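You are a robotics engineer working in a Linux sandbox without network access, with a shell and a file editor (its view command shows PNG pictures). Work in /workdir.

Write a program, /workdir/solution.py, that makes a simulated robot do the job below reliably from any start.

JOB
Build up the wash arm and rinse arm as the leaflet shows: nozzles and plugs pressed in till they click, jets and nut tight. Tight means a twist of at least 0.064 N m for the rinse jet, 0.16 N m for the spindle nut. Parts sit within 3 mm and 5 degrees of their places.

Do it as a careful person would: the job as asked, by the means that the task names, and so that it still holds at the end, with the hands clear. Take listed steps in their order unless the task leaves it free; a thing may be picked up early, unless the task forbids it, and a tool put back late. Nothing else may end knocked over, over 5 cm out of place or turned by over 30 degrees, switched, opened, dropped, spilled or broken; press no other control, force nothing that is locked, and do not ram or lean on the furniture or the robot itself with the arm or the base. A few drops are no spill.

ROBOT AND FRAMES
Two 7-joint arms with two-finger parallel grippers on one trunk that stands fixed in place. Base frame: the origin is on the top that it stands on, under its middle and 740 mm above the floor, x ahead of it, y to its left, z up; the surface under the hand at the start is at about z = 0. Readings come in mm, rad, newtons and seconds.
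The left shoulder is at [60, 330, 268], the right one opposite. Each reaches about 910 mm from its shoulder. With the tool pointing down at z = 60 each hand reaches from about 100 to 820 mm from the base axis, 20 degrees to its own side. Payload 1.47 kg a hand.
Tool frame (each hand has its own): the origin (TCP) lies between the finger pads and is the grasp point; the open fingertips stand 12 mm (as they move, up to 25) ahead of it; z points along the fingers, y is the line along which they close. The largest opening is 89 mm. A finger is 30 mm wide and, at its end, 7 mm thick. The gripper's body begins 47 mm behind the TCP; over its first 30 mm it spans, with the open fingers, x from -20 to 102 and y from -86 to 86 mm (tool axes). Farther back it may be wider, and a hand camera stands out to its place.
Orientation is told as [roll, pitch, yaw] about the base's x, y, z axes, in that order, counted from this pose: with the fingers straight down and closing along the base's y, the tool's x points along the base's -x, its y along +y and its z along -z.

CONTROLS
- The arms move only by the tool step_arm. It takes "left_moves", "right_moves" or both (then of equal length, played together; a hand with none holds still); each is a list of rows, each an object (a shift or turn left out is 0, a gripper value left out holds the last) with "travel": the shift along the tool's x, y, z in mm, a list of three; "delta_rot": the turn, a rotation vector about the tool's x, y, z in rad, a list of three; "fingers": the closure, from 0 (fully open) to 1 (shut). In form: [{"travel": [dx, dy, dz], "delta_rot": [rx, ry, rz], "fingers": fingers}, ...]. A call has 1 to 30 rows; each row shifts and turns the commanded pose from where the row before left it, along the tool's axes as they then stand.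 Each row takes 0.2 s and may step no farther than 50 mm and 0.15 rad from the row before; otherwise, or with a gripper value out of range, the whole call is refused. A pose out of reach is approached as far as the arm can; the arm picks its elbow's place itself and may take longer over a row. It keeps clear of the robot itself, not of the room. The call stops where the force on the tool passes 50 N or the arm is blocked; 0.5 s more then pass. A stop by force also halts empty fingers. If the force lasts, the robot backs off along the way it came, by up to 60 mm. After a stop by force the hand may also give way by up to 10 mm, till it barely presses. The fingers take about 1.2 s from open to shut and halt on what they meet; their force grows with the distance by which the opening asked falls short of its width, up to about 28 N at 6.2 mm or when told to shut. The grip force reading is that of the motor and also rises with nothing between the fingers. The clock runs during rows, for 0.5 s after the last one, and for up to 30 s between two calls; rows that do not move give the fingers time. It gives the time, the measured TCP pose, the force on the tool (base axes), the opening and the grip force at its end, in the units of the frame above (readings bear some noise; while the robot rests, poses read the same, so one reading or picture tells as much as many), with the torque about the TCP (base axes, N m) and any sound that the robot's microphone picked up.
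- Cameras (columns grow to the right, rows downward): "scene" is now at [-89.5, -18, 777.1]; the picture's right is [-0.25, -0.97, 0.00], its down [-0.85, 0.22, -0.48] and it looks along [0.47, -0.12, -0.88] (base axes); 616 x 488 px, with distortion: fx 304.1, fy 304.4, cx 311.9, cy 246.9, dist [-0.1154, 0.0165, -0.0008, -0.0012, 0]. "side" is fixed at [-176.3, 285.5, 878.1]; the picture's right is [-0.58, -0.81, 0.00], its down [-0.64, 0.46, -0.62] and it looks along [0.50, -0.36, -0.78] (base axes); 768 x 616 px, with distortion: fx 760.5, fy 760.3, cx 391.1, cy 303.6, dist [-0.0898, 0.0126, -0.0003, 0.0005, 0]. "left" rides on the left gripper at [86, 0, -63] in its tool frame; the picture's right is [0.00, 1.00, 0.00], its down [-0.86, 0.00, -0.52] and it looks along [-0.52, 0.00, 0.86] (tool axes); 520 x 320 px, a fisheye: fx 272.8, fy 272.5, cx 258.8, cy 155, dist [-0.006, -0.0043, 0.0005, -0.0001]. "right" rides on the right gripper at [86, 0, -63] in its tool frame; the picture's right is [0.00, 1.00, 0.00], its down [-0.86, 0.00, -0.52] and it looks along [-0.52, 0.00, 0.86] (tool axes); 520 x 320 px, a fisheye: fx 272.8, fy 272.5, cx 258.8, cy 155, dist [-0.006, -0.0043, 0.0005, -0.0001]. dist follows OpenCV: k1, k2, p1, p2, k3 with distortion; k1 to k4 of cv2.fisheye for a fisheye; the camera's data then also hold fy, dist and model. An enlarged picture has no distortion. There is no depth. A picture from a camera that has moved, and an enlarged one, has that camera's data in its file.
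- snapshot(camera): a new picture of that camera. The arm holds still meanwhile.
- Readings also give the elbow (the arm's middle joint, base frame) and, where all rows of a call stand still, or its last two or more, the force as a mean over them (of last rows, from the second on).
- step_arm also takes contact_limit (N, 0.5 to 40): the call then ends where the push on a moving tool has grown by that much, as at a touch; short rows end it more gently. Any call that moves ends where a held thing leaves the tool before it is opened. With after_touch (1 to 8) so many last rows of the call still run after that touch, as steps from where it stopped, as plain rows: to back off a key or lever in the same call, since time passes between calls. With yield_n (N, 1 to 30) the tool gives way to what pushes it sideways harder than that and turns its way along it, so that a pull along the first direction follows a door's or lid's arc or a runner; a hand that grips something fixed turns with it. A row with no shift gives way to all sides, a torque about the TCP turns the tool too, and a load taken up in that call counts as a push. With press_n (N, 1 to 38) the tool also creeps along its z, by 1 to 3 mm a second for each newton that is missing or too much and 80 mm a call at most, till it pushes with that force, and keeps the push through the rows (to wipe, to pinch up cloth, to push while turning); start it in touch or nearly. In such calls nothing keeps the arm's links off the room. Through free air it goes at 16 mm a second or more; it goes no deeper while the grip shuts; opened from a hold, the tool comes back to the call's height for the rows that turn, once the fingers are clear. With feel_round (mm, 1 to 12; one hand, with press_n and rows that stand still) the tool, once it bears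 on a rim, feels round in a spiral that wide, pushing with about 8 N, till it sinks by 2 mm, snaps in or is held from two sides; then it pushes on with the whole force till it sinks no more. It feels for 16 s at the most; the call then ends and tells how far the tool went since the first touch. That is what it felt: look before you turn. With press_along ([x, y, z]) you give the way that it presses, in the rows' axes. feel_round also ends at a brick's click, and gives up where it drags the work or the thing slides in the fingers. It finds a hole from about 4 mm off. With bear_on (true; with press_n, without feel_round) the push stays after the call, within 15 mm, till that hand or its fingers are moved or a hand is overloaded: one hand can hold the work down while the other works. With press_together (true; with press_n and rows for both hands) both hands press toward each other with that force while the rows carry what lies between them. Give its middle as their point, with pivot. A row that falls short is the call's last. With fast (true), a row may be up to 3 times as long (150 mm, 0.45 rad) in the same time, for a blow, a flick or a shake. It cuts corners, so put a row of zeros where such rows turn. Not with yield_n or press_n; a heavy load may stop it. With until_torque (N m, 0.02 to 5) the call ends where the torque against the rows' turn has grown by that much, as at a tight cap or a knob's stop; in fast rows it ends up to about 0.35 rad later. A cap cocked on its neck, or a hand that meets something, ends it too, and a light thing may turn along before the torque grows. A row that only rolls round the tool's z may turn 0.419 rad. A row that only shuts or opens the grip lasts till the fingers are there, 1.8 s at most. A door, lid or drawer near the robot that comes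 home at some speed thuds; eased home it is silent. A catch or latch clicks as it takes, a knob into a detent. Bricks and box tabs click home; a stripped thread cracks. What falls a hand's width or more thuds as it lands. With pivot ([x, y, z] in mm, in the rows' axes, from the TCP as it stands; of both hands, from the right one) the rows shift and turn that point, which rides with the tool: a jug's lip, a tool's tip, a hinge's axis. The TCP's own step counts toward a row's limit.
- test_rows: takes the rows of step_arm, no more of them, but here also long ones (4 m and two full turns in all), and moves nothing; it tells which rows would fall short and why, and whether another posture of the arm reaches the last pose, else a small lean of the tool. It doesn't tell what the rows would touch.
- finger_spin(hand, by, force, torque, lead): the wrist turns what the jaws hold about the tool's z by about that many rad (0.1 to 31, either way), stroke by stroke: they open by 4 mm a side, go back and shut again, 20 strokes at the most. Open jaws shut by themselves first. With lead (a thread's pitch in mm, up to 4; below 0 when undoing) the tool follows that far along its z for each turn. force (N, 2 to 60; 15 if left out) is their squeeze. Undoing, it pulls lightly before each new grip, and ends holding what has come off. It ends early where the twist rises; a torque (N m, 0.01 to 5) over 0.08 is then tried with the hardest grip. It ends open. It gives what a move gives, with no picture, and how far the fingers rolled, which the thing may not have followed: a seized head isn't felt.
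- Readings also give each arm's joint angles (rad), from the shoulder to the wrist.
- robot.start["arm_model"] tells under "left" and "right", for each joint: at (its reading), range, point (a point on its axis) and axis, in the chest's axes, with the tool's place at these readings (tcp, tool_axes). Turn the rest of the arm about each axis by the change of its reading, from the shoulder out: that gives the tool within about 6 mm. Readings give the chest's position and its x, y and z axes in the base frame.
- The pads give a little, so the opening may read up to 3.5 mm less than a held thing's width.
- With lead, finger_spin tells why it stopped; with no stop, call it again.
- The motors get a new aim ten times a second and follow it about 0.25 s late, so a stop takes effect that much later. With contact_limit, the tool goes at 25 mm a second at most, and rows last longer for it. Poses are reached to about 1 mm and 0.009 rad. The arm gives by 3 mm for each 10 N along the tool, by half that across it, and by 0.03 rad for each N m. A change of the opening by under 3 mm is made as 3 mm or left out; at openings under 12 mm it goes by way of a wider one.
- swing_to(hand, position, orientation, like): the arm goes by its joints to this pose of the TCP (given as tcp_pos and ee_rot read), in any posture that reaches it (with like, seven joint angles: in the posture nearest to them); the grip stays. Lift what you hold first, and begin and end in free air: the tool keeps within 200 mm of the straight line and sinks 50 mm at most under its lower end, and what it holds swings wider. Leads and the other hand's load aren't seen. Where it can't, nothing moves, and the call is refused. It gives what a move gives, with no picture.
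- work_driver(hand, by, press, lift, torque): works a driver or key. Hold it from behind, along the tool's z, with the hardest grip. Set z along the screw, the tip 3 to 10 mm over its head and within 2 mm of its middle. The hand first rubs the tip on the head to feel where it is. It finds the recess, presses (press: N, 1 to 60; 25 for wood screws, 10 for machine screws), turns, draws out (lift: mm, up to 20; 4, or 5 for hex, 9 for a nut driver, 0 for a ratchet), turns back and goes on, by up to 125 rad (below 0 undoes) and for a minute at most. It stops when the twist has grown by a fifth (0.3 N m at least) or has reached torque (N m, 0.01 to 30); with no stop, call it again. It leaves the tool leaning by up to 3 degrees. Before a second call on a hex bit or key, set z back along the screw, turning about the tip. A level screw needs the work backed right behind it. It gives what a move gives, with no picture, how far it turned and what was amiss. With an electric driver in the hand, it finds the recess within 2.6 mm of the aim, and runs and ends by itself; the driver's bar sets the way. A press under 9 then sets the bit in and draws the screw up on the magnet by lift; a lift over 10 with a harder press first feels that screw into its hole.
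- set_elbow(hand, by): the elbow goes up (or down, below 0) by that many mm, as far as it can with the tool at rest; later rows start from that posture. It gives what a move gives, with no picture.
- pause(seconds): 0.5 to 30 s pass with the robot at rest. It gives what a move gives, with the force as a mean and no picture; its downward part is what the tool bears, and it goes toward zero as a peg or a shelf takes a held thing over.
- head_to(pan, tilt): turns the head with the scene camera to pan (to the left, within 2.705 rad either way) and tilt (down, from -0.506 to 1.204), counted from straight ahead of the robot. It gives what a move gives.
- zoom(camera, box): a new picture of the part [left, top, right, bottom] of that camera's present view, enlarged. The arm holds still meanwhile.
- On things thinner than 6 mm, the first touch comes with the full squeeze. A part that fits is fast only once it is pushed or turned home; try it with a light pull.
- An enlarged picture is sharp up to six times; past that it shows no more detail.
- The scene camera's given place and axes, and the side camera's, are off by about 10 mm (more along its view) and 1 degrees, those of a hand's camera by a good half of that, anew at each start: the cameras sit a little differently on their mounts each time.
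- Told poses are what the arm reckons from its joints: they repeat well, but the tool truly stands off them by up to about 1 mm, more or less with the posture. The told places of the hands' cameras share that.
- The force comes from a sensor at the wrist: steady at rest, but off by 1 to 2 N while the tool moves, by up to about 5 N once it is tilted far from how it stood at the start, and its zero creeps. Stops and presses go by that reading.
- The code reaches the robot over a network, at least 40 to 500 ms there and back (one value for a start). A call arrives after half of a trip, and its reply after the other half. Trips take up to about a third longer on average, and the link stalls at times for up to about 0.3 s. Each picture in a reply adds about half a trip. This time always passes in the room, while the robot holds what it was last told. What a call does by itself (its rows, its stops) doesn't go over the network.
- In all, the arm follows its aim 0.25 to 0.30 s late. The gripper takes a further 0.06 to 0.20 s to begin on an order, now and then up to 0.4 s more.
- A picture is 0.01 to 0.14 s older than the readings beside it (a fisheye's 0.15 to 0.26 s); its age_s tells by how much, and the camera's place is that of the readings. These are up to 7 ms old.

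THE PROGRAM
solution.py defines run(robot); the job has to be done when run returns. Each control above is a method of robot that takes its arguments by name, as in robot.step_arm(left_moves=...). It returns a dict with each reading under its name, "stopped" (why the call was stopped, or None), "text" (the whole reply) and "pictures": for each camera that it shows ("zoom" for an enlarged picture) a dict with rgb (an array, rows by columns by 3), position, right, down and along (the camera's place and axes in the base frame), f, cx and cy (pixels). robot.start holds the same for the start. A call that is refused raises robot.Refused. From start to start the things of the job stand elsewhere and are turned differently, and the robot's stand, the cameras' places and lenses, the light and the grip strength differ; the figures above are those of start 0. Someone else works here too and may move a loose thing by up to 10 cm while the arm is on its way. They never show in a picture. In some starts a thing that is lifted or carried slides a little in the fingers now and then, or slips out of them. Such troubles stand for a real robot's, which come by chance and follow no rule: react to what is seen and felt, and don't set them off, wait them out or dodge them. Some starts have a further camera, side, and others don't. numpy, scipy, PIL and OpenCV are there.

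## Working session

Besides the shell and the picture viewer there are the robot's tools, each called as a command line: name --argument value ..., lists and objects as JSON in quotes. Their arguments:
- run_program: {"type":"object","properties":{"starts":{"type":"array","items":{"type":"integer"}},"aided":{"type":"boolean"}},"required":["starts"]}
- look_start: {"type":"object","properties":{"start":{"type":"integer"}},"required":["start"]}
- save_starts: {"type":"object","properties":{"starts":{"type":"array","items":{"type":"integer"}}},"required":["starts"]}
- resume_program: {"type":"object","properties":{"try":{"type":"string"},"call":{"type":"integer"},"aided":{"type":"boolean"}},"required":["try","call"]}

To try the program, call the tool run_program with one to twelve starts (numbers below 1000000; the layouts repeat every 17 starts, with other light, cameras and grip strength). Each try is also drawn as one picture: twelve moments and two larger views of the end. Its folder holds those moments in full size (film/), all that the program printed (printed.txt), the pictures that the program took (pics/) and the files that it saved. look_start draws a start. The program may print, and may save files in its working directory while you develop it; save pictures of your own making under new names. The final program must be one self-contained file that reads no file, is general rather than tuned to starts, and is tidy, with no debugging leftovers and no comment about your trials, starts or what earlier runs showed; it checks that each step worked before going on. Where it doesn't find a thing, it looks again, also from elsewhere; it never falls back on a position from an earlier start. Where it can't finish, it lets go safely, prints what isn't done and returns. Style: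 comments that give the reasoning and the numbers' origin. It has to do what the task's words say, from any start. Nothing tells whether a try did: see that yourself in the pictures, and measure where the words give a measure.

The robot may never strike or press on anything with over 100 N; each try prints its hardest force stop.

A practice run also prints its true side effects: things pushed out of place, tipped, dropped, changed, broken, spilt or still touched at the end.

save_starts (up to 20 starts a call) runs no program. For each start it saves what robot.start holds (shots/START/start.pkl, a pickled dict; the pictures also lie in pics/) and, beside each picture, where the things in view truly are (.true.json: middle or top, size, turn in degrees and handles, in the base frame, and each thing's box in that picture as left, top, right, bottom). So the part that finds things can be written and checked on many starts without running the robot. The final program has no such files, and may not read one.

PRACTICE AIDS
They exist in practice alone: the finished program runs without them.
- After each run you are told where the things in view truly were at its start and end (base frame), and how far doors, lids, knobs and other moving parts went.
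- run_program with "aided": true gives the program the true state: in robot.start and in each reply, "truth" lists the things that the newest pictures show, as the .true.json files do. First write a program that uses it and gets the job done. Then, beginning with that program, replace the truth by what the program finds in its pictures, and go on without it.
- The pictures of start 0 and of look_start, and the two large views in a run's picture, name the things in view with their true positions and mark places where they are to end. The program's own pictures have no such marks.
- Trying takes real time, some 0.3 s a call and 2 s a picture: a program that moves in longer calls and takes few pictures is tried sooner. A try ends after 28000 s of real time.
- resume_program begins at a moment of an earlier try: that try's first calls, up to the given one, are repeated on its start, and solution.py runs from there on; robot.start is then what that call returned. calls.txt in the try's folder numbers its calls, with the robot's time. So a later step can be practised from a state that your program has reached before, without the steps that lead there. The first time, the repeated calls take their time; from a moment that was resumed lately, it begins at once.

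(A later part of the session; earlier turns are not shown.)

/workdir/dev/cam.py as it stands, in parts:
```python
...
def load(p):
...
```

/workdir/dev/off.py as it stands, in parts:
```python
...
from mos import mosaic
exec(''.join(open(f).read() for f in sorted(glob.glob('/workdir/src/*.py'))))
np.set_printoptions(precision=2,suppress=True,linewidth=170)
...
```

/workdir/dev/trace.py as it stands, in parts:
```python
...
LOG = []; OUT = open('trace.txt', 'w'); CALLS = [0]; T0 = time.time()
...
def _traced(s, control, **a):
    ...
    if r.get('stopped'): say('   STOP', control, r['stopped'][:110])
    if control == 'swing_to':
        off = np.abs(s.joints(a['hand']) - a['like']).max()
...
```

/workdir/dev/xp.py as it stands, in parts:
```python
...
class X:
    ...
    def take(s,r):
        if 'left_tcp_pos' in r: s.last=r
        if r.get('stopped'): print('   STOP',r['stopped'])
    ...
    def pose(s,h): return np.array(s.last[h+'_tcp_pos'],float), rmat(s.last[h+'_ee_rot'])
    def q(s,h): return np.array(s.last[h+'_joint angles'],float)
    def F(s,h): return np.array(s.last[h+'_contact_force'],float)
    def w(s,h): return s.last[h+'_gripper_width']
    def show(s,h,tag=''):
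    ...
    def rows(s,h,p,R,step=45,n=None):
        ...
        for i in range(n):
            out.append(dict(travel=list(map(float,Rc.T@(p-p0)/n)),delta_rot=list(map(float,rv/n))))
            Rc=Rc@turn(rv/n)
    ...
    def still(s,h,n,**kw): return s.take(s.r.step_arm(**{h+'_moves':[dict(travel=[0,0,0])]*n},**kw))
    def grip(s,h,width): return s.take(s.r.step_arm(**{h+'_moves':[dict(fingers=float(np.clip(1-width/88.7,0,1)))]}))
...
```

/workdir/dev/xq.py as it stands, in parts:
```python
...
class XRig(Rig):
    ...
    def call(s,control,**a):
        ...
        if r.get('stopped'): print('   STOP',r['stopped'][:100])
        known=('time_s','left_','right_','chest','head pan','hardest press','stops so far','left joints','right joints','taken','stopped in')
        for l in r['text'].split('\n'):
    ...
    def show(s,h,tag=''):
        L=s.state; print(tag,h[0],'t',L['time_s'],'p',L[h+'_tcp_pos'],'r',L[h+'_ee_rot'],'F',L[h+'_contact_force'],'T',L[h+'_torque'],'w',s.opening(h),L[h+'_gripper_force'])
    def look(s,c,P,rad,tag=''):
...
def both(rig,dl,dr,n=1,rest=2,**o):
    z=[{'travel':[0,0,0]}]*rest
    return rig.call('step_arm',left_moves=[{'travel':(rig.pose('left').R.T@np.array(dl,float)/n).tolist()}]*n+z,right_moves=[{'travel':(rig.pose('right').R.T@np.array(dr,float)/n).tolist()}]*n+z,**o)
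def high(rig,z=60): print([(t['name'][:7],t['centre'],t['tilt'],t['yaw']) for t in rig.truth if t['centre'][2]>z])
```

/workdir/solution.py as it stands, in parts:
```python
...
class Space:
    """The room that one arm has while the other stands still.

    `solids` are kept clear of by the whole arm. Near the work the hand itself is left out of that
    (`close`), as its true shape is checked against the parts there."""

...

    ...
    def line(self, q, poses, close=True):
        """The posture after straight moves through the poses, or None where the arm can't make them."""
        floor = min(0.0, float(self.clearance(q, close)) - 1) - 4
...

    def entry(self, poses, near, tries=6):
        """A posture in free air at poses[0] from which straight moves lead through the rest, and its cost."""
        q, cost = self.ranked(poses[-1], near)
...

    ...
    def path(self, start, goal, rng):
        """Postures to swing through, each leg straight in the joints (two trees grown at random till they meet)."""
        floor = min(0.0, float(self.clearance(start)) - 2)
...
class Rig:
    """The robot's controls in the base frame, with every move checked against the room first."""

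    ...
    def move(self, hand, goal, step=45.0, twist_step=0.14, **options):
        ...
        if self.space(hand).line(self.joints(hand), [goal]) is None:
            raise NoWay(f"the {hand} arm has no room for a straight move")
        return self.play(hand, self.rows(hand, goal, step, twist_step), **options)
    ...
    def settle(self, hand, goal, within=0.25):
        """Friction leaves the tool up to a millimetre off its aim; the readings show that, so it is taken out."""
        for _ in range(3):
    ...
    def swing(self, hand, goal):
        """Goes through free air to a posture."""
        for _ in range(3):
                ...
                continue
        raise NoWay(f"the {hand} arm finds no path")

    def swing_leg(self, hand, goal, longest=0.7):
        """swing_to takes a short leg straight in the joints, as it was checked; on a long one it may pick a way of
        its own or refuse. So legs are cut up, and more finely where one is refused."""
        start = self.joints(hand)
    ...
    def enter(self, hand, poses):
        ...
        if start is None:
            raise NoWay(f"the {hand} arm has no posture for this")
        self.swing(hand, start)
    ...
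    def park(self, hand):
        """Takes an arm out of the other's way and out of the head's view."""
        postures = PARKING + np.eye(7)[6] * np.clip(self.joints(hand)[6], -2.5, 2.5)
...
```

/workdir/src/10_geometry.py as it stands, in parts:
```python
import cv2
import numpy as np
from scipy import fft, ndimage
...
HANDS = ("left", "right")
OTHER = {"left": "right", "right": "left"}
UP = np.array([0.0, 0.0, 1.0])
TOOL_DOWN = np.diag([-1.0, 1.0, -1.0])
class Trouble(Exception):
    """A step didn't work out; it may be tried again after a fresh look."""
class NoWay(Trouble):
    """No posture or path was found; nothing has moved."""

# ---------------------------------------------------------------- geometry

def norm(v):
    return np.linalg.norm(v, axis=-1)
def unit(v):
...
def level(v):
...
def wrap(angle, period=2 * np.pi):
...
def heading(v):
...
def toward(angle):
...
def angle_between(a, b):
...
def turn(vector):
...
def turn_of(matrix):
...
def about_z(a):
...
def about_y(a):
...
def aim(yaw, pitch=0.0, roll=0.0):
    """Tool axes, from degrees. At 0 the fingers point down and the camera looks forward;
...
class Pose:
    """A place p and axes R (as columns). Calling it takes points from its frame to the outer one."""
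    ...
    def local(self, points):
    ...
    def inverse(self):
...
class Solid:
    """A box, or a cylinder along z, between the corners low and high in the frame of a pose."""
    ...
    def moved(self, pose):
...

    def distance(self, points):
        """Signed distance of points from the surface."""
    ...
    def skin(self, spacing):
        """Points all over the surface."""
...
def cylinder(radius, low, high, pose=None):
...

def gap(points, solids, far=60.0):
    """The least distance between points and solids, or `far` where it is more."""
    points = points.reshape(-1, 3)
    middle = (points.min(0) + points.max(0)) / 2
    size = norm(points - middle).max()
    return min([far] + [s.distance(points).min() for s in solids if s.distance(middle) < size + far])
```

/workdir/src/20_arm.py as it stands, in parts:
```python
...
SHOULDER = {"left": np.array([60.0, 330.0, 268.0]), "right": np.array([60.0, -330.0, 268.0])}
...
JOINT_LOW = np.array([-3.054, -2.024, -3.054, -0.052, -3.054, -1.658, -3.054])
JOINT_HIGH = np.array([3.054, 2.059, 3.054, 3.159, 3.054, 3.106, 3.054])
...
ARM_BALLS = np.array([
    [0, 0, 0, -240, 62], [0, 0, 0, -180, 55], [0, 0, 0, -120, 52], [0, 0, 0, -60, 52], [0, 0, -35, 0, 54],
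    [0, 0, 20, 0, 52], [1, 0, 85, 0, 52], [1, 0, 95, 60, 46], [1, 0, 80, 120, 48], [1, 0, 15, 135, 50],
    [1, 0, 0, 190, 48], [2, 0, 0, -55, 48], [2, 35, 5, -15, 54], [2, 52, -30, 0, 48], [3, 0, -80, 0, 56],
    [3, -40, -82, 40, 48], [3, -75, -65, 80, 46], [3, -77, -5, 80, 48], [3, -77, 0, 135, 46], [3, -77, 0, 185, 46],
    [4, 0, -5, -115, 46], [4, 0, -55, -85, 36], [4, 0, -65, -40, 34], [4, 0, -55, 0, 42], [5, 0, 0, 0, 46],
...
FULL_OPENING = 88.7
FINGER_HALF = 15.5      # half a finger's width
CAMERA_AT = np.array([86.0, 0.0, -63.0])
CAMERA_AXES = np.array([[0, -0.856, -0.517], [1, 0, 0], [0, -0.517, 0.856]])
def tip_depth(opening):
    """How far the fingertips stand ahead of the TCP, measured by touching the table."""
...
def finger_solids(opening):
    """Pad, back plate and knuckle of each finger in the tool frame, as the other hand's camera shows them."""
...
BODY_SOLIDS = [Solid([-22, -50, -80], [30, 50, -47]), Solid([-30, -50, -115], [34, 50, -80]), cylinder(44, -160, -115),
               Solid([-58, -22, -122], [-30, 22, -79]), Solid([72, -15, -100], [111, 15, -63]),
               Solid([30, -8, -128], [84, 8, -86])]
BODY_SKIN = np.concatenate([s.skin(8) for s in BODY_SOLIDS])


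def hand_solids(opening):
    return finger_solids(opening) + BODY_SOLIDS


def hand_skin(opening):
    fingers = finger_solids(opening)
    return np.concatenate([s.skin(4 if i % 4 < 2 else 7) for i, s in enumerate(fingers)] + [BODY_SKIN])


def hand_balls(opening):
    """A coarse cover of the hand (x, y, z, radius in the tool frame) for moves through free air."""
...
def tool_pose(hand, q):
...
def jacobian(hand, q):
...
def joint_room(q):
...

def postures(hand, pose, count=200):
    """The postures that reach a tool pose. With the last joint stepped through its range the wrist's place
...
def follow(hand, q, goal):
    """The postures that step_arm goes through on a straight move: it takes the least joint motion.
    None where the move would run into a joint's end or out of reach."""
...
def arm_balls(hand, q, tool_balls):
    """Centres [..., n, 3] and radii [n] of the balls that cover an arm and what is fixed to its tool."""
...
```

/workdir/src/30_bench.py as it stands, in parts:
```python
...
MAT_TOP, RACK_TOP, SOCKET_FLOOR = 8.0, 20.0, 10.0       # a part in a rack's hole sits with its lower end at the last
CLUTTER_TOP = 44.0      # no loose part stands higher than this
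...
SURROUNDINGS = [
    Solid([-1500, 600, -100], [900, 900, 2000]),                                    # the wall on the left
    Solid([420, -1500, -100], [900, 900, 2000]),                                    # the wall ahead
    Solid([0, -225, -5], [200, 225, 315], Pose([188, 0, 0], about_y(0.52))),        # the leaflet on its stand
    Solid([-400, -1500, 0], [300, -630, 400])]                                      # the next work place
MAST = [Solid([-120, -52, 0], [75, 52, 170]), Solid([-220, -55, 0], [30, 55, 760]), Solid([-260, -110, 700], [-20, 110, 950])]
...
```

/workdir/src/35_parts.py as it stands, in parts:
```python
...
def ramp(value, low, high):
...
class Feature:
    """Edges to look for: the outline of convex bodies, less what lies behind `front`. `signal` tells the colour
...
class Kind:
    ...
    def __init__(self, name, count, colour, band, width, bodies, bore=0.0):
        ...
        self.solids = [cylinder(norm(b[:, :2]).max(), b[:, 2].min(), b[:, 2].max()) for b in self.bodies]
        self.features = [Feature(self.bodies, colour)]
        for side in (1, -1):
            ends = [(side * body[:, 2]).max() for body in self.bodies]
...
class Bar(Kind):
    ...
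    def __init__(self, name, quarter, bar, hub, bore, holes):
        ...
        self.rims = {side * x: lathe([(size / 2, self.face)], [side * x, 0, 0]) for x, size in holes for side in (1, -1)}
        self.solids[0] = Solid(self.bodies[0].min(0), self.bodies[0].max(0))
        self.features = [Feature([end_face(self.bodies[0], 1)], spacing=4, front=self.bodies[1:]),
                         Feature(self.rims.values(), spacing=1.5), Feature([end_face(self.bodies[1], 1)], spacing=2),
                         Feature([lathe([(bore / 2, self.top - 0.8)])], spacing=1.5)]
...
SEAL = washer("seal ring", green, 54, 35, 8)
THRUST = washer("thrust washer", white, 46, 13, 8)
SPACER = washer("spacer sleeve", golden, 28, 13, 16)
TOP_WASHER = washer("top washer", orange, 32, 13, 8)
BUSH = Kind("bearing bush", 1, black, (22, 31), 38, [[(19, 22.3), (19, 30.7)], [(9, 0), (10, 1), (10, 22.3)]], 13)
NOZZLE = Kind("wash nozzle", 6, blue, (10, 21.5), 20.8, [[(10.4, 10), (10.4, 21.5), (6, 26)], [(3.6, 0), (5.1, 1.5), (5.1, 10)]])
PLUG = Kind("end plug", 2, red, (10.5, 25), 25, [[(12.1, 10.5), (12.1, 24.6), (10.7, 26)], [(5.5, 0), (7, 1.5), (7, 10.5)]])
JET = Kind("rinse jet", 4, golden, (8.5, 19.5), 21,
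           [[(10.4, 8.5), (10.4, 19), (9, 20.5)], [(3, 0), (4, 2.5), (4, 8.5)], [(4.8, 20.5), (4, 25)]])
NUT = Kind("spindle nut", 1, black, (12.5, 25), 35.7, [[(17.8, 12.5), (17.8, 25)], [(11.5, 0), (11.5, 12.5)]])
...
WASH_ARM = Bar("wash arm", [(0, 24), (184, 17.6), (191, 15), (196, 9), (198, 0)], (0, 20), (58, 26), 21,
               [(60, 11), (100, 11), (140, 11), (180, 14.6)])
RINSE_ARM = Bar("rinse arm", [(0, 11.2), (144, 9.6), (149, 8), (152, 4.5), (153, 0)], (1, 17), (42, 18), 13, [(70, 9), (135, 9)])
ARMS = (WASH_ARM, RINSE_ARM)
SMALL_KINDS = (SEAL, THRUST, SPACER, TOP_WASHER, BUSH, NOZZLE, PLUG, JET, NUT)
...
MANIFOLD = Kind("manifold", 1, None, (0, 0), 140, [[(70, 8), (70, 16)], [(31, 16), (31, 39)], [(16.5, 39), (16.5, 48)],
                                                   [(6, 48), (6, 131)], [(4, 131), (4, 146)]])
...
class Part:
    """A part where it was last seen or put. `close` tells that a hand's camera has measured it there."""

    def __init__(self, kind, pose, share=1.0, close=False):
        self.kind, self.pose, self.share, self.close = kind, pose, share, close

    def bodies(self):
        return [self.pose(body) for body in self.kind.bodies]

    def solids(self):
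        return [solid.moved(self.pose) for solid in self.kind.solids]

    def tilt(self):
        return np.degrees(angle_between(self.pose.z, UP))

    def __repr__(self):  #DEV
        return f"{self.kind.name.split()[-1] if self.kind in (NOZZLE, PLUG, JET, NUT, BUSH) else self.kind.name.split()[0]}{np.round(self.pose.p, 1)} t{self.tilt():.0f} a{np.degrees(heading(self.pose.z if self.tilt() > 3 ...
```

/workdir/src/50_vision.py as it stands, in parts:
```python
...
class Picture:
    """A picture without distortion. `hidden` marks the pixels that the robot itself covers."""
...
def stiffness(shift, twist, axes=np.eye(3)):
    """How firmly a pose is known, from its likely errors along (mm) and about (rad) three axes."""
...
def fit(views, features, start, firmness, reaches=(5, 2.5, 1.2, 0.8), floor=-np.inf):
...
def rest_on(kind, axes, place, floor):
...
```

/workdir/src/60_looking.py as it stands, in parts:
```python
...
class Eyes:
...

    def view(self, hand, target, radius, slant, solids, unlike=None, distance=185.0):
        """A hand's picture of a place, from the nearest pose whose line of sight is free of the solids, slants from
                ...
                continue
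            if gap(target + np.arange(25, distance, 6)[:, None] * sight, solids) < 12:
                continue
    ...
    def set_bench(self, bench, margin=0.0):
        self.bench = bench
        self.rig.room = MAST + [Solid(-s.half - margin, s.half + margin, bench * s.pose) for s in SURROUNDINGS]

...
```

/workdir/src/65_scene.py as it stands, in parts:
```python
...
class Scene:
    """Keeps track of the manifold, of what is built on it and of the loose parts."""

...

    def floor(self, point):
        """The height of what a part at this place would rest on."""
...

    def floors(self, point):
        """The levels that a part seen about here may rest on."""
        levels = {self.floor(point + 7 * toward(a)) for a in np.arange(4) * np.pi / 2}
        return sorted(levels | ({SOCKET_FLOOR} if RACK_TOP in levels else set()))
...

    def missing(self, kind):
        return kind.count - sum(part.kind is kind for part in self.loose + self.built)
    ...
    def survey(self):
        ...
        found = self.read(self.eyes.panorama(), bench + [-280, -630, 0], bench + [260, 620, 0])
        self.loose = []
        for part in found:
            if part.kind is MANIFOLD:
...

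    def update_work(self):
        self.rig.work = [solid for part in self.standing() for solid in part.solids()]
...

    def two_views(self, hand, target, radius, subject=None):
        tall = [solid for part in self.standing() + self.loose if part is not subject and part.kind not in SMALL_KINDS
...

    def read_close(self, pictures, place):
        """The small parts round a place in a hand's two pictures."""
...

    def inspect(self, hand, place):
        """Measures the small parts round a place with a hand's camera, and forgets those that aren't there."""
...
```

```bash
cd /workdir; python3 - <<'E'
import re
def sub(f,a,b,n=1):
    s=open(f).read(); assert s.count(a)>=1,(f,a); open(f,'w').write(s.replace(a,b) if n==0 else s.replace(a,b,n))
g='src/10_geometry.py'
sub(g,'import cv2\n','from functools import lru_cache\nfrom itertools import islice\n\nimport cv2\n')
sub(g,'''    def distance(self, points):''','''    def grown(self, margin):
        return Solid(-self.half - margin, self.half + margin, self.pose, self.cylinder)

    def distance(self, points):''')
a='src/20_arm.py'
sub(a,'FINGER_HALF = 15.5 ','FINGER_HALF = 15.0 ')
sub(a,'''BODY_SKIN = np.concatenate([s.skin(8) for s in BODY_SOLIDS])


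def hand_solids(opening):
    return finger_solids(opening) + BODY_SOLIDS


def hand_skin(opening):
    fingers = finger_solids(opening)
    return np.concatenate([s.skin(4 if i % 4 < 2 else 7) for i, s in enumerate(fingers)] + [BODY_SKIN])
''','''

@lru_cache
def hand_skin(opening):
    """Points all over the hand. All but the fingers' ends are given 3 mm more: they are less well known,
    and swing farther when the tool leans a little."""
    fingers = finger_solids(opening)
    return np.concatenate([s.skin(4) if i % 4 < 2 else s.grown(3).skin(7) for i, s in enumerate(fingers)]
                          + [s.grown(3).skin(9) for s in BODY_SOLIDS])
''')
sub(a,'def postures(hand, pose, count=200):','def postures(hand, pose, count=120):')
sub('src/60_looking.py','[Solid(-s.half - margin, s.half + margin, bench * s.pose) for s in SURROUNDINGS]','[solid.moved(bench).grown(margin) for solid in SURROUNDINGS]')
E
cat > src/40_motion.py <<'E'


# ---------------------------------------------------------------- planning moves

NO_BALLS = np.zeros((0, 4))
FIRST_MOVING, FIRST_ELBOW, FIRST_WRIST, FIRST_TOOL = 4, 11, 20, len(ARM_BALLS)     # places in the list of an arm's balls
JOINT_WEIGHT = np.array([1.0, 1.2, 0.8, 1.0, 0.6, 0.6, 0.3])
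EASY_POSTURE = np.array([0.3, -0.1, 0.0, 2.0, 0.0, 1.3, 0.0])       # elbow up, hand down in front
# The hand high up ahead of its own shoulder. The first of these hides least from the head, the last needs least room.
PARKING = np.array([[q, -0.25, 0.05 - q, 1.75, 0.0, 1.55, 0.0] for q in (0.55, 0.3, 0.1, -0.1, -0.3)])


class Space:
    """The room that one arm has while the other stands still.

    The whole arm keeps clear of the `room` and the `work`, and stays above all loose parts. Near the parts (`close`)
    the hand itself is left out of that, as its true shape is checked against them."""

    def __init__(self, hand, tool_balls, room, work, other_balls):
        self.hand, self.tool_balls, self.room, self.work = hand, tool_balls, room, work
        self.other, self.other_radii = other_balls

    def margins(self, centres, radii):
        """How far each ball is from the nearest thing, less the margin that it is given."""
        least = centres[..., 2] - CLUTTER_TOP - 6
        for solid in self.room + self.work:
            least = np.minimum(least, solid.distance(centres) - 14)
        return least - radii

    def clearance(self, q, close=False):
        centres, radii = arm_balls(self.hand, q, self.tool_balls)
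        moving = slice(FIRST_MOVING, FIRST_TOOL if close else None)
        c, r = centres[..., moving, :], radii[moving]
        least = np.minimum(self.margins(c, r).min(-1), self.between(c, r, self.other, self.other_radii) - 15)
        for solid in self.room:     # the arm picks its elbow's place itself, so elbow and forearm get more room
            least = np.minimum(least, (solid.distance(centres[..., FIRST_ELBOW:FIRST_WRIST + 4, :])
                                       - radii[FIRST_ELBOW:FIRST_WRIST + 4]).min(-1) - 25)
        if close:       # the hand may come near the other hand, but not near the other arm
            least = np.minimum(least, self.between(centres[..., FIRST_TOOL:, :], radii[FIRST_TOOL:],
                                                   self.other[:FIRST_TOOL], self.other_radii[:FIRST_TOOL]) - 12)
        own = self.between(centres[..., FIRST_WRIST:, :], radii[FIRST_WRIST:], centres[..., :FIRST_ELBOW, :], radii[:FIRST_ELBOW])
        folded = self.between(centres[..., FIRST_TOOL:, :], radii[FIRST_TOOL:],
                              centres[..., FIRST_ELBOW:FIRST_WRIST + 1, :], radii[FIRST_ELBOW:FIRST_WRIST + 1])
        return np.minimum(least, np.minimum(own, folded) - 10)

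    @staticmethod
    def between(a, a_radii, b, b_radii):
        squares = (a * a).sum(-1)[..., :, None] + (b * b).sum(-1)[..., None, :] - 2 * a @ np.swapaxes(b, -1, -2)
        return (np.sqrt(np.maximum(squares, 0)) - a_radii[:, None] - b_radii).min((-1, -2))

    def above(self, pose):
        """The pose, raised till the tool is in free air."""
        rises = np.arange(40, 230, 10)
        free = self.margins(pose(self.tool_balls[:, :3]) + rises[:, None, None] * UP, self.tool_balls[:, 3]).min(-1) > 3
        return pose + rises[free.argmax() if free.any() else -1] * UP

    def costs(self, q, near):
        """How poor postures are: far from `near`, awkward, cramped, near a joint's end or near a singularity."""
        room = self.clearance(q, close=True)
        agility = np.linalg.svd(jacobian(self.hand, q), compute_uv=False)[..., -1]
        return (0.3 * norm((q - near) * JOINT_WEIGHT) + 0.6 * norm(((q - EASY_POSTURE) * JOINT_WEIGHT)[..., :6])
                + np.where(room > -3, np.maximum(25 - room, 0) / 15, np.inf)
                + 4 * np.maximum(0.45 - joint_room(q), 0) + 25 * np.maximum(0.09 - agility, 0))

    def line(self, q, poses, close=True):
        """The posture after straight moves through the poses, or None where the arm can't make them."""
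        floor = min(-5.0 if close else 0.0, float(self.clearance(q, close)) - 0.5)
        for pose in poses:
            path = follow(self.hand, q, pose)
            if path is None or self.clearance(path, close).min() < floor:
                return None
            q = path[-1]
        return q

    def entry(self, poses, near):
        """A posture in free air at poses[0] from which straight moves lead through the rest, and its cost."""
        q = postures(self.hand, poses[-1])
        q = q[(np.abs(q[:, 0]) < 2.6) & (np.abs(q[:, 2]) < 2.4) & (q[:, 3] > 0.55)]
        costs, tried = self.costs(q, near) if len(q) else [], []
        for i in np.argsort(costs):
            if costs[i] == np.inf or len(tried) == 5:
                break
            if all(np.abs(q[i] - other).max() > 0.2 for other in tried):
                start = self.line(q[i], poses[-2::-1])
                if start is not None and self.clearance(start) > 0:
                    return start, costs[i]
                tried.append(q[i])
        return None, np.inf

    def free(self, a, b, floor):
        steps = 2 + int(np.abs((b - a) * JOINT_WEIGHT).sum() / 0.035)
        return self.clearance(np.linspace(a, b, steps)).min() >= floor

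    def path(self, start, goal, rng):
        """Postures to swing through, each leg straight in the joints (two trees grown at random till they meet)."""
        floor = min(0.0, float(self.clearance(start)) - 2)
        if self.free(start, goal, floor):
            return [goal]
        trees = [([start], [-1]), ([goal], [-1])]
        for count in range(1500):
            grown, met = trees[count % 2], trees[1 - count % 2]
            spread = 0.25 + min(count, 300) / 300
            wish = np.clip(start + rng.random() * (goal - start) + rng.normal(size=7) * spread, JOINT_LOW + 0.15, JOINT_HIGH - 0.15)
            i = int(norm((np.array(grown[0]) - wish) * JOINT_WEIGHT).argmin())
            step = wish - grown[0][i]
            new = grown[0][i] + step * min(1, rng.uniform(0.15, 0.8) / norm(step * JOINT_WEIGHT))
            if self.clearance(new) < max(floor, -3) or not self.free(grown[0][i], new, floor):
                continue
            grown[0].append(new)
            grown[1].append(i)
            j = int(norm((np.array(met[0]) - new) * JOINT_WEIGHT).argmin())
            if self.free(new, met[0][j], floor):
                legs = self.branch(grown, len(grown[0]) - 1)[::-1] + self.branch(met, j)
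                return self.shortened(legs[::-1] if count % 2 else legs, floor)
        return None

    @staticmethod
    def branch(tree, i):
        nodes = []
        while i >= 0:
            nodes.append(tree[0][i])
            i = tree[1][i]
        return nodes

    def shortened(self, legs, floor):
        kept, i = [], 0
        while i < len(legs) - 1:
            i = next(j for j in range(len(legs) - 1, i, -1) if j == i + 1 or self.free(legs[i], legs[j], floor))
            kept.append(legs[i])
        return kept


# ---------------------------------------------------------------- the robot

STILL = {"travel": [0, 0, 0]}


class Rig:
    """The robot's controls in the base frame, with every move checked against the room first."""

    def __init__(self, robot):
        self.robot, self.state = robot, robot.start
        self.room, self.work = list(MAST), []               # what the arms keep clear of: the fixed and the built
        self.load = {hand: NO_BALLS for hand in HANDS}      # balls round what a hand carries, in its tool frame
        self.rng = np.random.default_rng(0)
        self.heard = ""

    def call(self, control, **arguments):
        """A stop at a force or twist that was asked for is an outcome; any other stop is trouble."""
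        reply = getattr(self.robot, control)(**arguments)
        if "left_tcp_pos" in reply:
            self.state = reply
        self.heard += "".join(line for line in reply["text"].splitlines() if line.startswith("heard"))
        if reply.get("stopped") and control != "finger_spin" and "feel_round" not in arguments and "as was asked" not in reply["stopped"]:
            raise Trouble(reply["stopped"])
        return reply

    def pose(self, hand):
        return Pose(self.state[hand + "_tcp_pos"], Rotation.from_euler("xyz", self.state[hand + "_ee_rot"]).as_matrix() @ TOOL_DOWN)

    def joints(self, hand):
        return np.array(self.state[hand + "_joint angles"], float)

    def opening(self, hand):
        return self.state[hand + "_gripper_width"]

    def force(self, hand):
        return np.array(self.state.get(hand + "_mean force", self.state[hand + "_contact_force"]), float)

    def tool_balls(self, hand):
        return np.concatenate([hand_balls(self.opening(hand)), self.load[hand]])

    def space(self, hand, tool_balls=None, alone=False):
        """With `alone`, the other arm is taken to be parked."""
        other = OTHER[hand]
        balls = arm_balls(other, self.parking(other) if alone else self.joints(other), self.tool_balls(other))
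        return Space(hand, self.tool_balls(hand) if tool_balls is None else tool_balls, self.room, self.work, balls)

    def rows(self, hand, goal, step=45.0):
        """The rows of a straight move, each of at most `step` mm, and turning in proportion."""
        now = self.pose(hand)
        twist = turn_of(now.R.T @ goal.R)
        count = 1 + int(max(norm(goal.p - now.p), 320 * norm(twist)) / step)
        return [{"travel": (turn(twist * k / count).T @ now.R.T @ (goal.p - now.p) / count).tolist(),
                 "delta_rot": (twist / count).tolist()} for k in range(count)]

    def play(self, hand, rows, **options):
        """Gives whether the rows ended at a touch."""
        return any(self.call("step_arm", **{hand + "_moves": rows[first:first + 30]}, **options)["stopped"]
                   for first in range(0, len(rows), 30))

    def move(self, hand, goal, step=45.0, **options):
        if self.space(hand).line(self.joints(hand), [goal]) is None:
            raise NoWay(f"the {hand} arm has no room for a straight move")
        return self.play(hand, self.rows(hand, goal, step), **options)

    def shift(self, hand, by, step=45.0, **options):
        return self.play(hand, self.rows(hand, self.pose(hand) + by, step), **options)

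    def shift_both(self, shifts):
        """Small shifts of both hands at once, with a rest after them so that the forces read true."""
        self.call("step_arm", **{hand + "_moves": [{"travel": (self.pose(hand).R.T @ shifts[hand] / 2).tolist()}] * 2 + [STILL] * 2
                                 for hand in HANDS})

    def settle(self, hand, goal, within=0.3):
        """Friction leaves the tool up to a millimetre off its aim; the readings show that, so it is taken out."""
        for _ in range(3):
            now = self.pose(hand)
            if norm(goal.p - now.p) < within and norm(turn_of(now.R.T @ goal.R)) < 0.005:
                break
            self.play(hand, self.rows(hand, goal, 12) + [STILL])

    def feel(self, hand, way, length, wary, limit=3.0):
        """Goes along a direction till the tool touches something, and gives whether it did. Within 3 mm of the
        distances `wary` it creeps at 5 mm a second, as a stop takes effect a quarter of a second late."""
        steps = []
        while sum(steps) < length - 0.01:
            gone = sum(steps)
            steps.append(min(np.clip(min([at - 3 - gone for at in wary if gone < at + 3] + [5]), 1, 5), length - gone))
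        way = self.pose(hand).R.T @ way
        return self.play(hand, [{"travel": (way * step).tolist()} for step in steps], contact_limit=limit)

    def rest(self, hand, rows=2, **options):
        return self.play(hand, [STILL] * rows, **options)

    def fingers(self, hand, opening):
        if abs(opening - self.opening(hand)) > 1:
            self.play(hand, [{"fingers": float(np.clip(1 - opening / FULL_OPENING, 0, 1))}])

    def swing(self, hand, goal):
        """Goes through free air to a posture."""
        for _ in range(3):
            legs = self.space(hand).path(self.joints(hand), goal, self.rng)
            if legs is None:
                break
            try:
                for leg in legs:
                    self.swing_leg(hand, leg)
                return
            except self.robot.Refused:
                continue
        raise NoWay(f"the {hand} arm finds no path")

    def swing_leg(self, hand, goal, longest=0.7):
        """swing_to takes a short leg straight in the joints, as it was checked; on a long one it may pick a way of
        its own or refuse. So legs are cut up, and more finely where one is refused."""
        start = self.joints(hand)
        count = int(np.ceil(np.abs((goal - start) * [1, 1, 1, 1, 1, 1, 0.5]).max() / longest - 0.01))
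        for q in np.linspace(start, goal, count + 1)[1:]:
            pose = tool_pose(hand, q)
            try:
                self.call("swing_to", hand=hand, position=pose.p.tolist(), like=q.tolist(),
                          orientation=Rotation.from_matrix(pose.R @ TOOL_DOWN).as_euler("xyz").tolist())
            except self.robot.Refused:
                if longest < 0.2:
                    raise
                return self.swing_leg(hand, goal, longest / 2)

    def go(self, hand, *poses, step=45.0):
        """Goes through free air to the first pose, in a posture from which straight moves lead through the others.
        It goes straight where that is safe and leaves the arm about as well placed as a swing would."""
        space, now = self.space(hand), self.joints(hand)
        start, cost = space.entry(poses, now)
        for way in self.ways(self.pose(hand), poses[0]):
            first = space.line(now, way, close=False)
            last = None if first is None else space.line(first, poses[1:])
            if last is not None and space.costs(last, now) < cost + 0.6:
                for pose in way:
                    self.play(hand, self.rows(hand, pose, step))
                return
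        if start is None:
            raise NoWay(f"the {hand} arm has no posture for this")
        self.swing(hand, start)

    @staticmethod
    def ways(start, goal):
        """Straight there, or up, across and down."""
        yield [goal]
        for height in max(start.p[2], goal.p[2]) + np.array([0, 90]):
            yield [pose + UP * (height - pose.p[2]) for pose in (start, goal) if height > pose.p[2] + 1 or pose is goal] + (
                [goal] if height > goal.p[2] + 1 else [])

    def rise(self, hand):
        """Goes straight up into free air."""
        space, now = self.space(hand), self.pose(hand)
        if space.margins(now(space.tool_balls[:, :3]), space.tool_balls[:, 3]).min() < 0:
            self.move(hand, space.above(now), 25)

    def parking(self, hand):
        postures = PARKING + np.eye(7)[6] * np.clip(self.joints(hand)[6], -2.5, 2.5)
        space = Space(hand, self.tool_balls(hand), self.room, self.work, (SHOULDER[OTHER[hand]][None], np.zeros(1)))
        return postures[np.minimum(space.clearance(postures), 1).argmax()]

    def park(self, hand):
        """Takes an arm out of the other's way and out of the head's view."""
        if np.abs(self.joints(hand) - self.parking(hand)).max() > 0.1:
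            self.swing(hand, self.parking(hand))
E
```

```text
(no output)
```

```bash
cd /workdir; cat > dev/sub.py <<'E'
def sub(f,a,b,n=1):
    f='/workdir/src/'+f if not f.startswith('/') else f
    import glob; f=glob.glob(f+'*')[0] if not f.endswith('.py') else f
    s=open(f).read(); assert s.count(a)>=1,(f,a[:60]); assert n==0 or s.count(a)==1,('many',f,a[:60]); open(f,'w').write(s.replace(a,b))
E
python3 - <<'E'
exec(open('/workdir/dev/sub.py').read())
sub('40','''        for way in self.ways(self.pose(hand), poses[0]):
            first = space.line(now, way, close=False)
            last = None if first is None else space.line(first, poses[1:])
            if last is not None and space.costs(last, now) < cost + 0.6:
                for pose in way:
                    self.play(hand, self.rows(hand, pose, step))
                return
''','''        ends = [self.pose(hand), poses[0]]
        top = max(pose.p[2] for pose in ends)
        for way in [ends] + [[ends[0], *(pose + UP * (z - pose.p[2]) for pose in ends), ends[1]] for z in (top, top + 90)]:
            first = space.line(now, way[1:], close=False)
            last = None if first is None else space.line(first, poses[1:])
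            if last is not None and space.costs(last, now) < cost + 0.6:
                self.play(hand, [row for a, b in zip(way, way[1:]) for row in rows_between(a, b, step)])
                return
''')
sub('40','''    @staticmethod
    def ways(start, goal):
        """Straight there, or up, across and down."""
        yield [goal]
        for height in max(start.p[2], goal.p[2]) + np.array([0, 90]):
            yield [pose + UP * (height - pose.p[2]) for pose in (start, goal) if height > pose.p[2] + 1 or pose is goal] + (
                [goal] if height > goal.p[2] + 1 else [])

''','')
sub('40','''        It goes straight where that is safe and leaves the arm about as well placed as a swing would."""''','''        It goes straight, or up, across and down, where that is safe and leaves the arm about as well placed as a swing would."""''')
sub('40','''    def rows(self, hand, goal, step=45.0):
        """The rows of a straight move, each of at most `step` mm, and turning in proportion."""
        now = self.pose(hand)
        twist = turn_of(now.R.T @ goal.R)
        count = 1 + int(max(norm(goal.p - now.p), 320 * norm(twist)) / step)
        return [{"travel": (turn(twist * k / count).T @ now.R.T @ (goal.p - now.p) / count).tolist(),
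                 "delta_rot": (twist / count).tolist()} for k in range(count)]

''','')
sub('40','''STILL = {"travel": [0, 0, 0]}
''','''STILL = {"travel": [0, 0, 0]}


def rows_between(start, goal, step):
    """The rows of a straight move, each of at most `step` mm, and turning in proportion."""
    twist = turn_of(start.R.T @ goal.R)
    count = 1 + int(max(norm(goal.p - start.p), 320 * norm(twist)) / step)
    return [{"travel": (turn(twist * k / count).T @ start.local(goal.p) / count).tolist(), "delta_rot": (twist / count).tolist()}
            for k in range(count)]
''')
sub('40','self.play(hand, self.rows(hand, goal, step), **options)','self.play(hand, rows_between(self.pose(hand), goal, step), **options)')
sub('40','self.play(hand, self.rows(hand, self.pose(hand) + by, step), **options)','self.play(hand, rows_between(self.pose(hand), self.pose(hand) + by, step), **options)')
sub('40','self.play(hand, self.rows(hand, goal, 12) + [STILL])','self.play(hand, rows_between(now, goal, 12) + [STILL])')
sub('35','''    def __init__(self, kind, pose, share=1.0, close=False):
        self.kind, self.pose, self.share, self.close = kind, pose, share, close
''','''    def __init__(self, kind, pose, share=1.0, close=False):
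        self.kind, self.pose, self.share, self.close = kind, pose, share, close
        self.carried = []       # the parts that are fitted to it

    def move(self, pose):
        for part in self.carried:
            part.move(pose * self.pose.inverse() * part.pose)
        self.pose = pose

    def heights(self):
        z = self.pose(self.kind.points)[:, 2]
        return z.min(), z.max()

    def bounds(self):
        """Solids that surely hold the part. From the head alone, it isn't sure which way a turned part lies."""
        if self.close or self.kind in ARMS or len(self.kind.bodies) == 1:
            return [solid.grown(1 if self.close else 4) for solid in self.solids()]
        low, high = self.heights()
        return [cylinder(self.kind.radius + 3, low - 4, high + 5, Pose(level(self.pose.p)))]
''')
E
```

```text
(no output)
```

```bash
cd /workdir; python3 - <<'E'
exec(open('/workdir/dev/sub.py').read())
sub('10','''def gap(points, solids, far=60.0):
    """The least distance between points and solids, or `far` where it is more."""
    points = points.reshape(-1, 3)
    middle = (points.min(0) + points.max(0)) / 2
    size = norm(points - middle).max()
    return min([far] + [s.distance(points).min() for s in solids if s.distance(middle) < size + far])
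''','''def apart(points, solids, least):
    """Whether all points are at least so far from all solids."""
    points = points.reshape(-1, 3)
    low, high = points.min(0) - least, points.max(0) + least
    for solid in solids:
        reach = np.abs(solid.pose.R) @ solid.half
        if (solid.pose.p - reach < high).all() and (solid.pose.p + reach > low).all():
            near = points[points[:, 2] < solid.pose.p[2] + reach[2] + least]
            if solid.distance(near).min() < least:
                return False
    return True
''')
sub('60','''            if gap(target + np.arange(25, distance, 6)[:, None] * sight, solids) < 12:''','''            if not apart(target + np.arange(25, distance, 6)[:, None] * sight, solids, 12):''')
sub('35','''        self.features = [Feature(self.bodies, colour)]
''','''        self.balls = np.array([[0, 0, 0, self.radius]])
        self.features = [Feature(self.bodies, colour)]
''')
sub('35','''        self.solids[0] = Solid(self.bodies[0].min(0), self.bodies[0].max(0))
''','''        self.solids[0] = Solid(self.bodies[0].min(0), self.bodies[0].max(0))
        self.balls = np.array([[x, 0, 0, hub[0] / 2] for x in np.linspace(-0.92, 0.92, 15) * quarter[-1][0]])
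''')
sub('40','''    def feel(self, hand, way, length, wary, limit=3.0):
        """Goes along a direction till the tool touches something, and gives whether it did. Within 3 mm of the
        distances `wary` it creeps at 5 mm a second, as a stop takes effect a quarter of a second late."""''','''    def feel(self, hand, way, length, wary=(), step=4.0, limit=3.0):
        """Goes along a direction till the tool touches something, and gives whether it did. Within 3 mm of the
        distances `wary` it creeps by 1 mm a row, as a stop takes effect a quarter of a second late."""''')
sub('40','''np.clip(min([at - 3 - gone for at in wary if gone < at + 3] + [5]), 1, 5)''','''max(min([at - 3 - gone for at in wary if gone < at + 3] + [step]), 1)''')
s=open('src/65_scene.py').read()
a=s.index('    def floor(self, point):'); b=s.index('    def floors(')
s=s[:a]+'''    def floor(self, points):
        """The height of what a part at these places would rest on."""
        return np.max([(np.abs(solid.pose.local(points)) < solid.half)[..., :2].all(-1) * (solid.pose.p[2] + solid.half[2])
                       for solid in self.fixtures], 0)

'''+s[b:]
s=s.replace('levels = {self.floor(point + 7 * toward(a)) for','levels = {float(self.floor(point + 7 * toward(a))) for')
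s=s.replace('''    def missing(self, kind):''','''    def obstacles(self, *without):
        return (self.fixtures + [solid.grown(5) for solid in self.rig.room]
                + [solid for part in self.loose + self.standing() if part not in without for solid in part.bounds()])

    def tall(self, *without):
        """The solids that may hang over a loose part or hide it."""
        return [solid for part in self.standing() + [p for p in self.loose if p.kind in ARMS] if part not in without
                for solid in part.solids()]

    def hands_for(self, place):
        """Both hands, the nearer first."""
        return HANDS if place[1] > 0 else HANDS[::-1]

    def missing(self, kind):''')
a=s.index('        self.loose = []\n        for part in found:'); b=s.index('    def update_work')
s=s[:a]+'''        self.manifold = self.manifold or found.pop(0)
        known, self.loose = self.loose, []
        for part in found:
            same = [old for old in known if old.kind is part.kind and norm(old.pose.p - part.pose.p) < 7]
            self.loose.append(same[0] if same and same[0].close else part)
            known = [old for old in known if old not in same]
        for old in known:       # it may only be hidden from the head, so a hand will look there
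            if self.missing(old.kind) > 0:
                self.loose.append(Part(old.kind, old.pose, 0.0))
        self.update_work()
        print('survey', self.manifold, self.loose)  #DEV

'''+s[b:]
a=s.index('    def two_views'); b=s.index('    def read_close')
s=s[:a]+'''    def two_views(self, target, radius, distance, subject=None):
        """A steep and a slanting picture of a place, by the nearer hand that has a view of it."""
        for hand in self.hands_for(target):
            self.rig.park(OTHER[hand])
            self.rig.fingers(hand, max(self.rig.opening(hand), 40))
            try:
                steep = self.eyes.view(hand, target, radius, distance, (0, 28), self.tall(subject))
                return [steep, self.eyes.view(hand, target, radius, distance, (36, 48), self.tall(subject), steep)]
            except NoWay:
                continue
        raise NoWay("neither hand has a view of this place")

'''+s[b:]
a=s.index('    def inspect(')
s=s[:a]+'''    def inspect(self, place):
        """Measures the small parts round a place with a hand's camera, and forgets those that aren't there."""
        found = self.read_close(self.two_views(place, 55, 185), place)
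        self.loose = found + [part for part in self.loose if part.kind in ARMS or (
            norm(level(part.pose.p - place)) > 20 and all(norm(level(part.pose.p - new.pose.p)) > 14 for new in found))]
        print('inspect', place, found)  #DEV

    def in_front(self, part):
        """The parts that may hide some of this one."""
        return [other for other in self.loose + self.standing() if other is not part and other.heights()[1] > part.pose.p[2] + 1
                and not (other is self.manifold and part in self.built)]

    def refit(self, pictures, part, firmness, reaches=(3, 2, 1.2, 0.8), held=()):
        """The pose of a known part in new pictures, and the share of its outline that they show there."""
        in_socket = part in self.loose and part.heights()[0] < self.floor(part.pose.p) - 5
        pose, share, _ = fit(self.masks(pictures, self.in_front(part) + list(held)), part.kind.features, part.pose, firmness, reaches,
                             RACK_TOP if in_socket else -np.inf)
        print('  refit', part, 'by', pose.p - part.pose.p, np.degrees(turn_of(pose.R @ part.pose.R.T)), round(share, 2), 'pic', pictures[0].index)  #DEV
        return pose, share

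    def measure(self, part):
        """Measures a part with a hand's camera. A small one is then replaced by what is found there."""
        if part.kind in SMALL_KINDS:
            return self.inspect(part.pose.p)
        is_bar = part.kind in ARMS
        pictures = self.two_views(part.pose.p + UP * (0 if is_bar else 25), 115, 260, part)
        firmness = stiffness(5, 0.1) if is_bar else stiffness([5, 5, 0.3], [0.001, 0.001, 0.1])
        pose, part.share = self.refit(pictures, part, firmness, (6, 4, 2.5, 1.5, 1, 0.8))
        if part.share < 0.4:
            raise Astray(f"the {part.kind.name} isn't where it was seen")
        part.move(pose)
        part.close = True
        self.update_work()
'''
open('src/65_scene.py','w').write(s)
sub('60','def view(self, hand, target, radius, slant, solids, unlike=None, distance=185.0):','def view(self, hand, target, radius, distance, slant, solids, unlike=None):')
sub('10','''

# ---------------------------------------------------------------- geometry''','''

class Astray(Trouble):
    """A part isn't where it was thought to be."""


# ---------------------------------------------------------------- geometry''')
E
cat > src/70_grasps.py <<'E'


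# ---------------------------------------------------------------- planning grasps

# The tool's pitches at which a part is put down. Below -60 and above 34 degrees the hand's body meets the table.
PITCHES = (0, -15, 15, -30, 30, 34, -40, -48, -56, -60)
PAD_SPOTS = np.stack(np.meshgrid(np.arange(-14, 14.1, 0.5), [0], np.arange(-20, 4, 0.5)), -1).reshape(-1, 3)
PAD_GAP = 0.6       # between the pads' corners and the table
WASH_ZONE, RINSE_ZONE = np.array([72, 245]), np.array([200, 80])        # where the fitted arms bar the way to the table


class Way:
    """How a part is to be put down: with the tool at `pitch`, the part's axis at `tilt` from upright, and `room` for
    the pads under the middle of the grip. With `by_ends` the fingers close along its axis."""

    def __init__(self, pitch, tilt, room, by_ends=False):
        self.pitch, self.tilt, self.room, self.by_ends = pitch, tilt, room, by_ends

    def axes(self, spin):
        return aim(spin, 0, self.tilt) if self.by_ends else aim(spin, self.pitch + self.tilt)


def pad_spot(width, opening, line, limits):
    """Where on the pads the middle of a line of contact is to lie, so that most of the line is well inside them.
    Each of the limits is a direction, and how far the pads may stand out that way. Gives the spot and its worth."""
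    tip = tip_depth(width)
    spots = PAD_SPOTS + [0, 0, tip]
    for way, room in limits:
        reach = max(np.abs(way[:2]) @ [FINGER_HALF, gape / 2 + 7] + way[2] * tip_depth(gape) for gape in (width, opening))
        spots = spots[spots @ way >= reach - room]
    if not len(spots):
        return None, 0.0
    points = spots[:, None] + np.linspace(-1, 1, 9)[:, None] * line
    inside = np.minimum(FINGER_HALF - np.abs(points[..., 0]), tip - points[..., 2])
    worth = ramp(inside, 0, 3).mean(1) + 0.02 * np.minimum(inside[:, 4], 9) - 0.002 * np.abs(spots[:, 0])
    return spots[worth.argmax()], worth.max()


class Grasp:
    """`hold` is the tool's pose in the part's frame. The fingers come with an `opening` and close on a `width`."""

    def __init__(self, part, hold, width, opening, way=None, cost=0.0):
        self.part, self.hold, self.width, self.opening, self.way, self.cost = part, hold, width, opening, way, cost
        self.hand = None

    def tool(self):
        return self.part.pose * self.hold

    def approach(self):
        """The pose from which the pads go down along the part's sides."""
        tool = self.tool()
        return tool + 22 * unit(UP - (UP @ tool.y) * tool.y)

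    def load(self):
        balls = self.part.kind.balls
        return np.c_[self.hold.local(balls[:, :3]), balls[:, 3]]

    def has_room(self, tool, solids, tall):
        """Whether the hand, open or shut, clears the solids at a pose, and the tall ones on its way up from there."""
        skin = tool(hand_skin(self.opening))
        return (apart(skin, solids, 0.3) and apart(tool(hand_skin(self.width)), solids, 0.3)
                and apart(skin + np.arange(12, 110, 12)[:, None, None] * UP, tall, 0.5))


class Planner:
    """Finds how a part can be taken and where it can be put down. Nothing moves."""

    def __init__(self, rig, scene):
        self.rig, self.scene = rig, scene

    def pinned(self, part, without):
        """Whether an arm lies on the part or hangs over it."""
        bars = [solid for bar in self.scene.loose + self.scene.built if bar.kind in ARMS and bar is not part and bar not in without
                for solid in bar.solids()]
        skin = np.concatenate([solid.skin(4) for solid in part.solids()])
        return not apart(skin + np.arange(6, 130, 8)[:, None, None] * UP, bars, -2.5)

    def grasps(self, part, ways, without=()):
        """The grasps that the things round a part leave room for, the most upright first."""
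        if self.pinned(part, without):
            return
        solids, tall = self.scene.obstacles(part, *without), self.scene.tall(part, *without)
        level_spin = np.degrees(heading(part.pose.R.T @ np.cross(UP, part.pose.z))) + 90
        options = []
        for way in ways:
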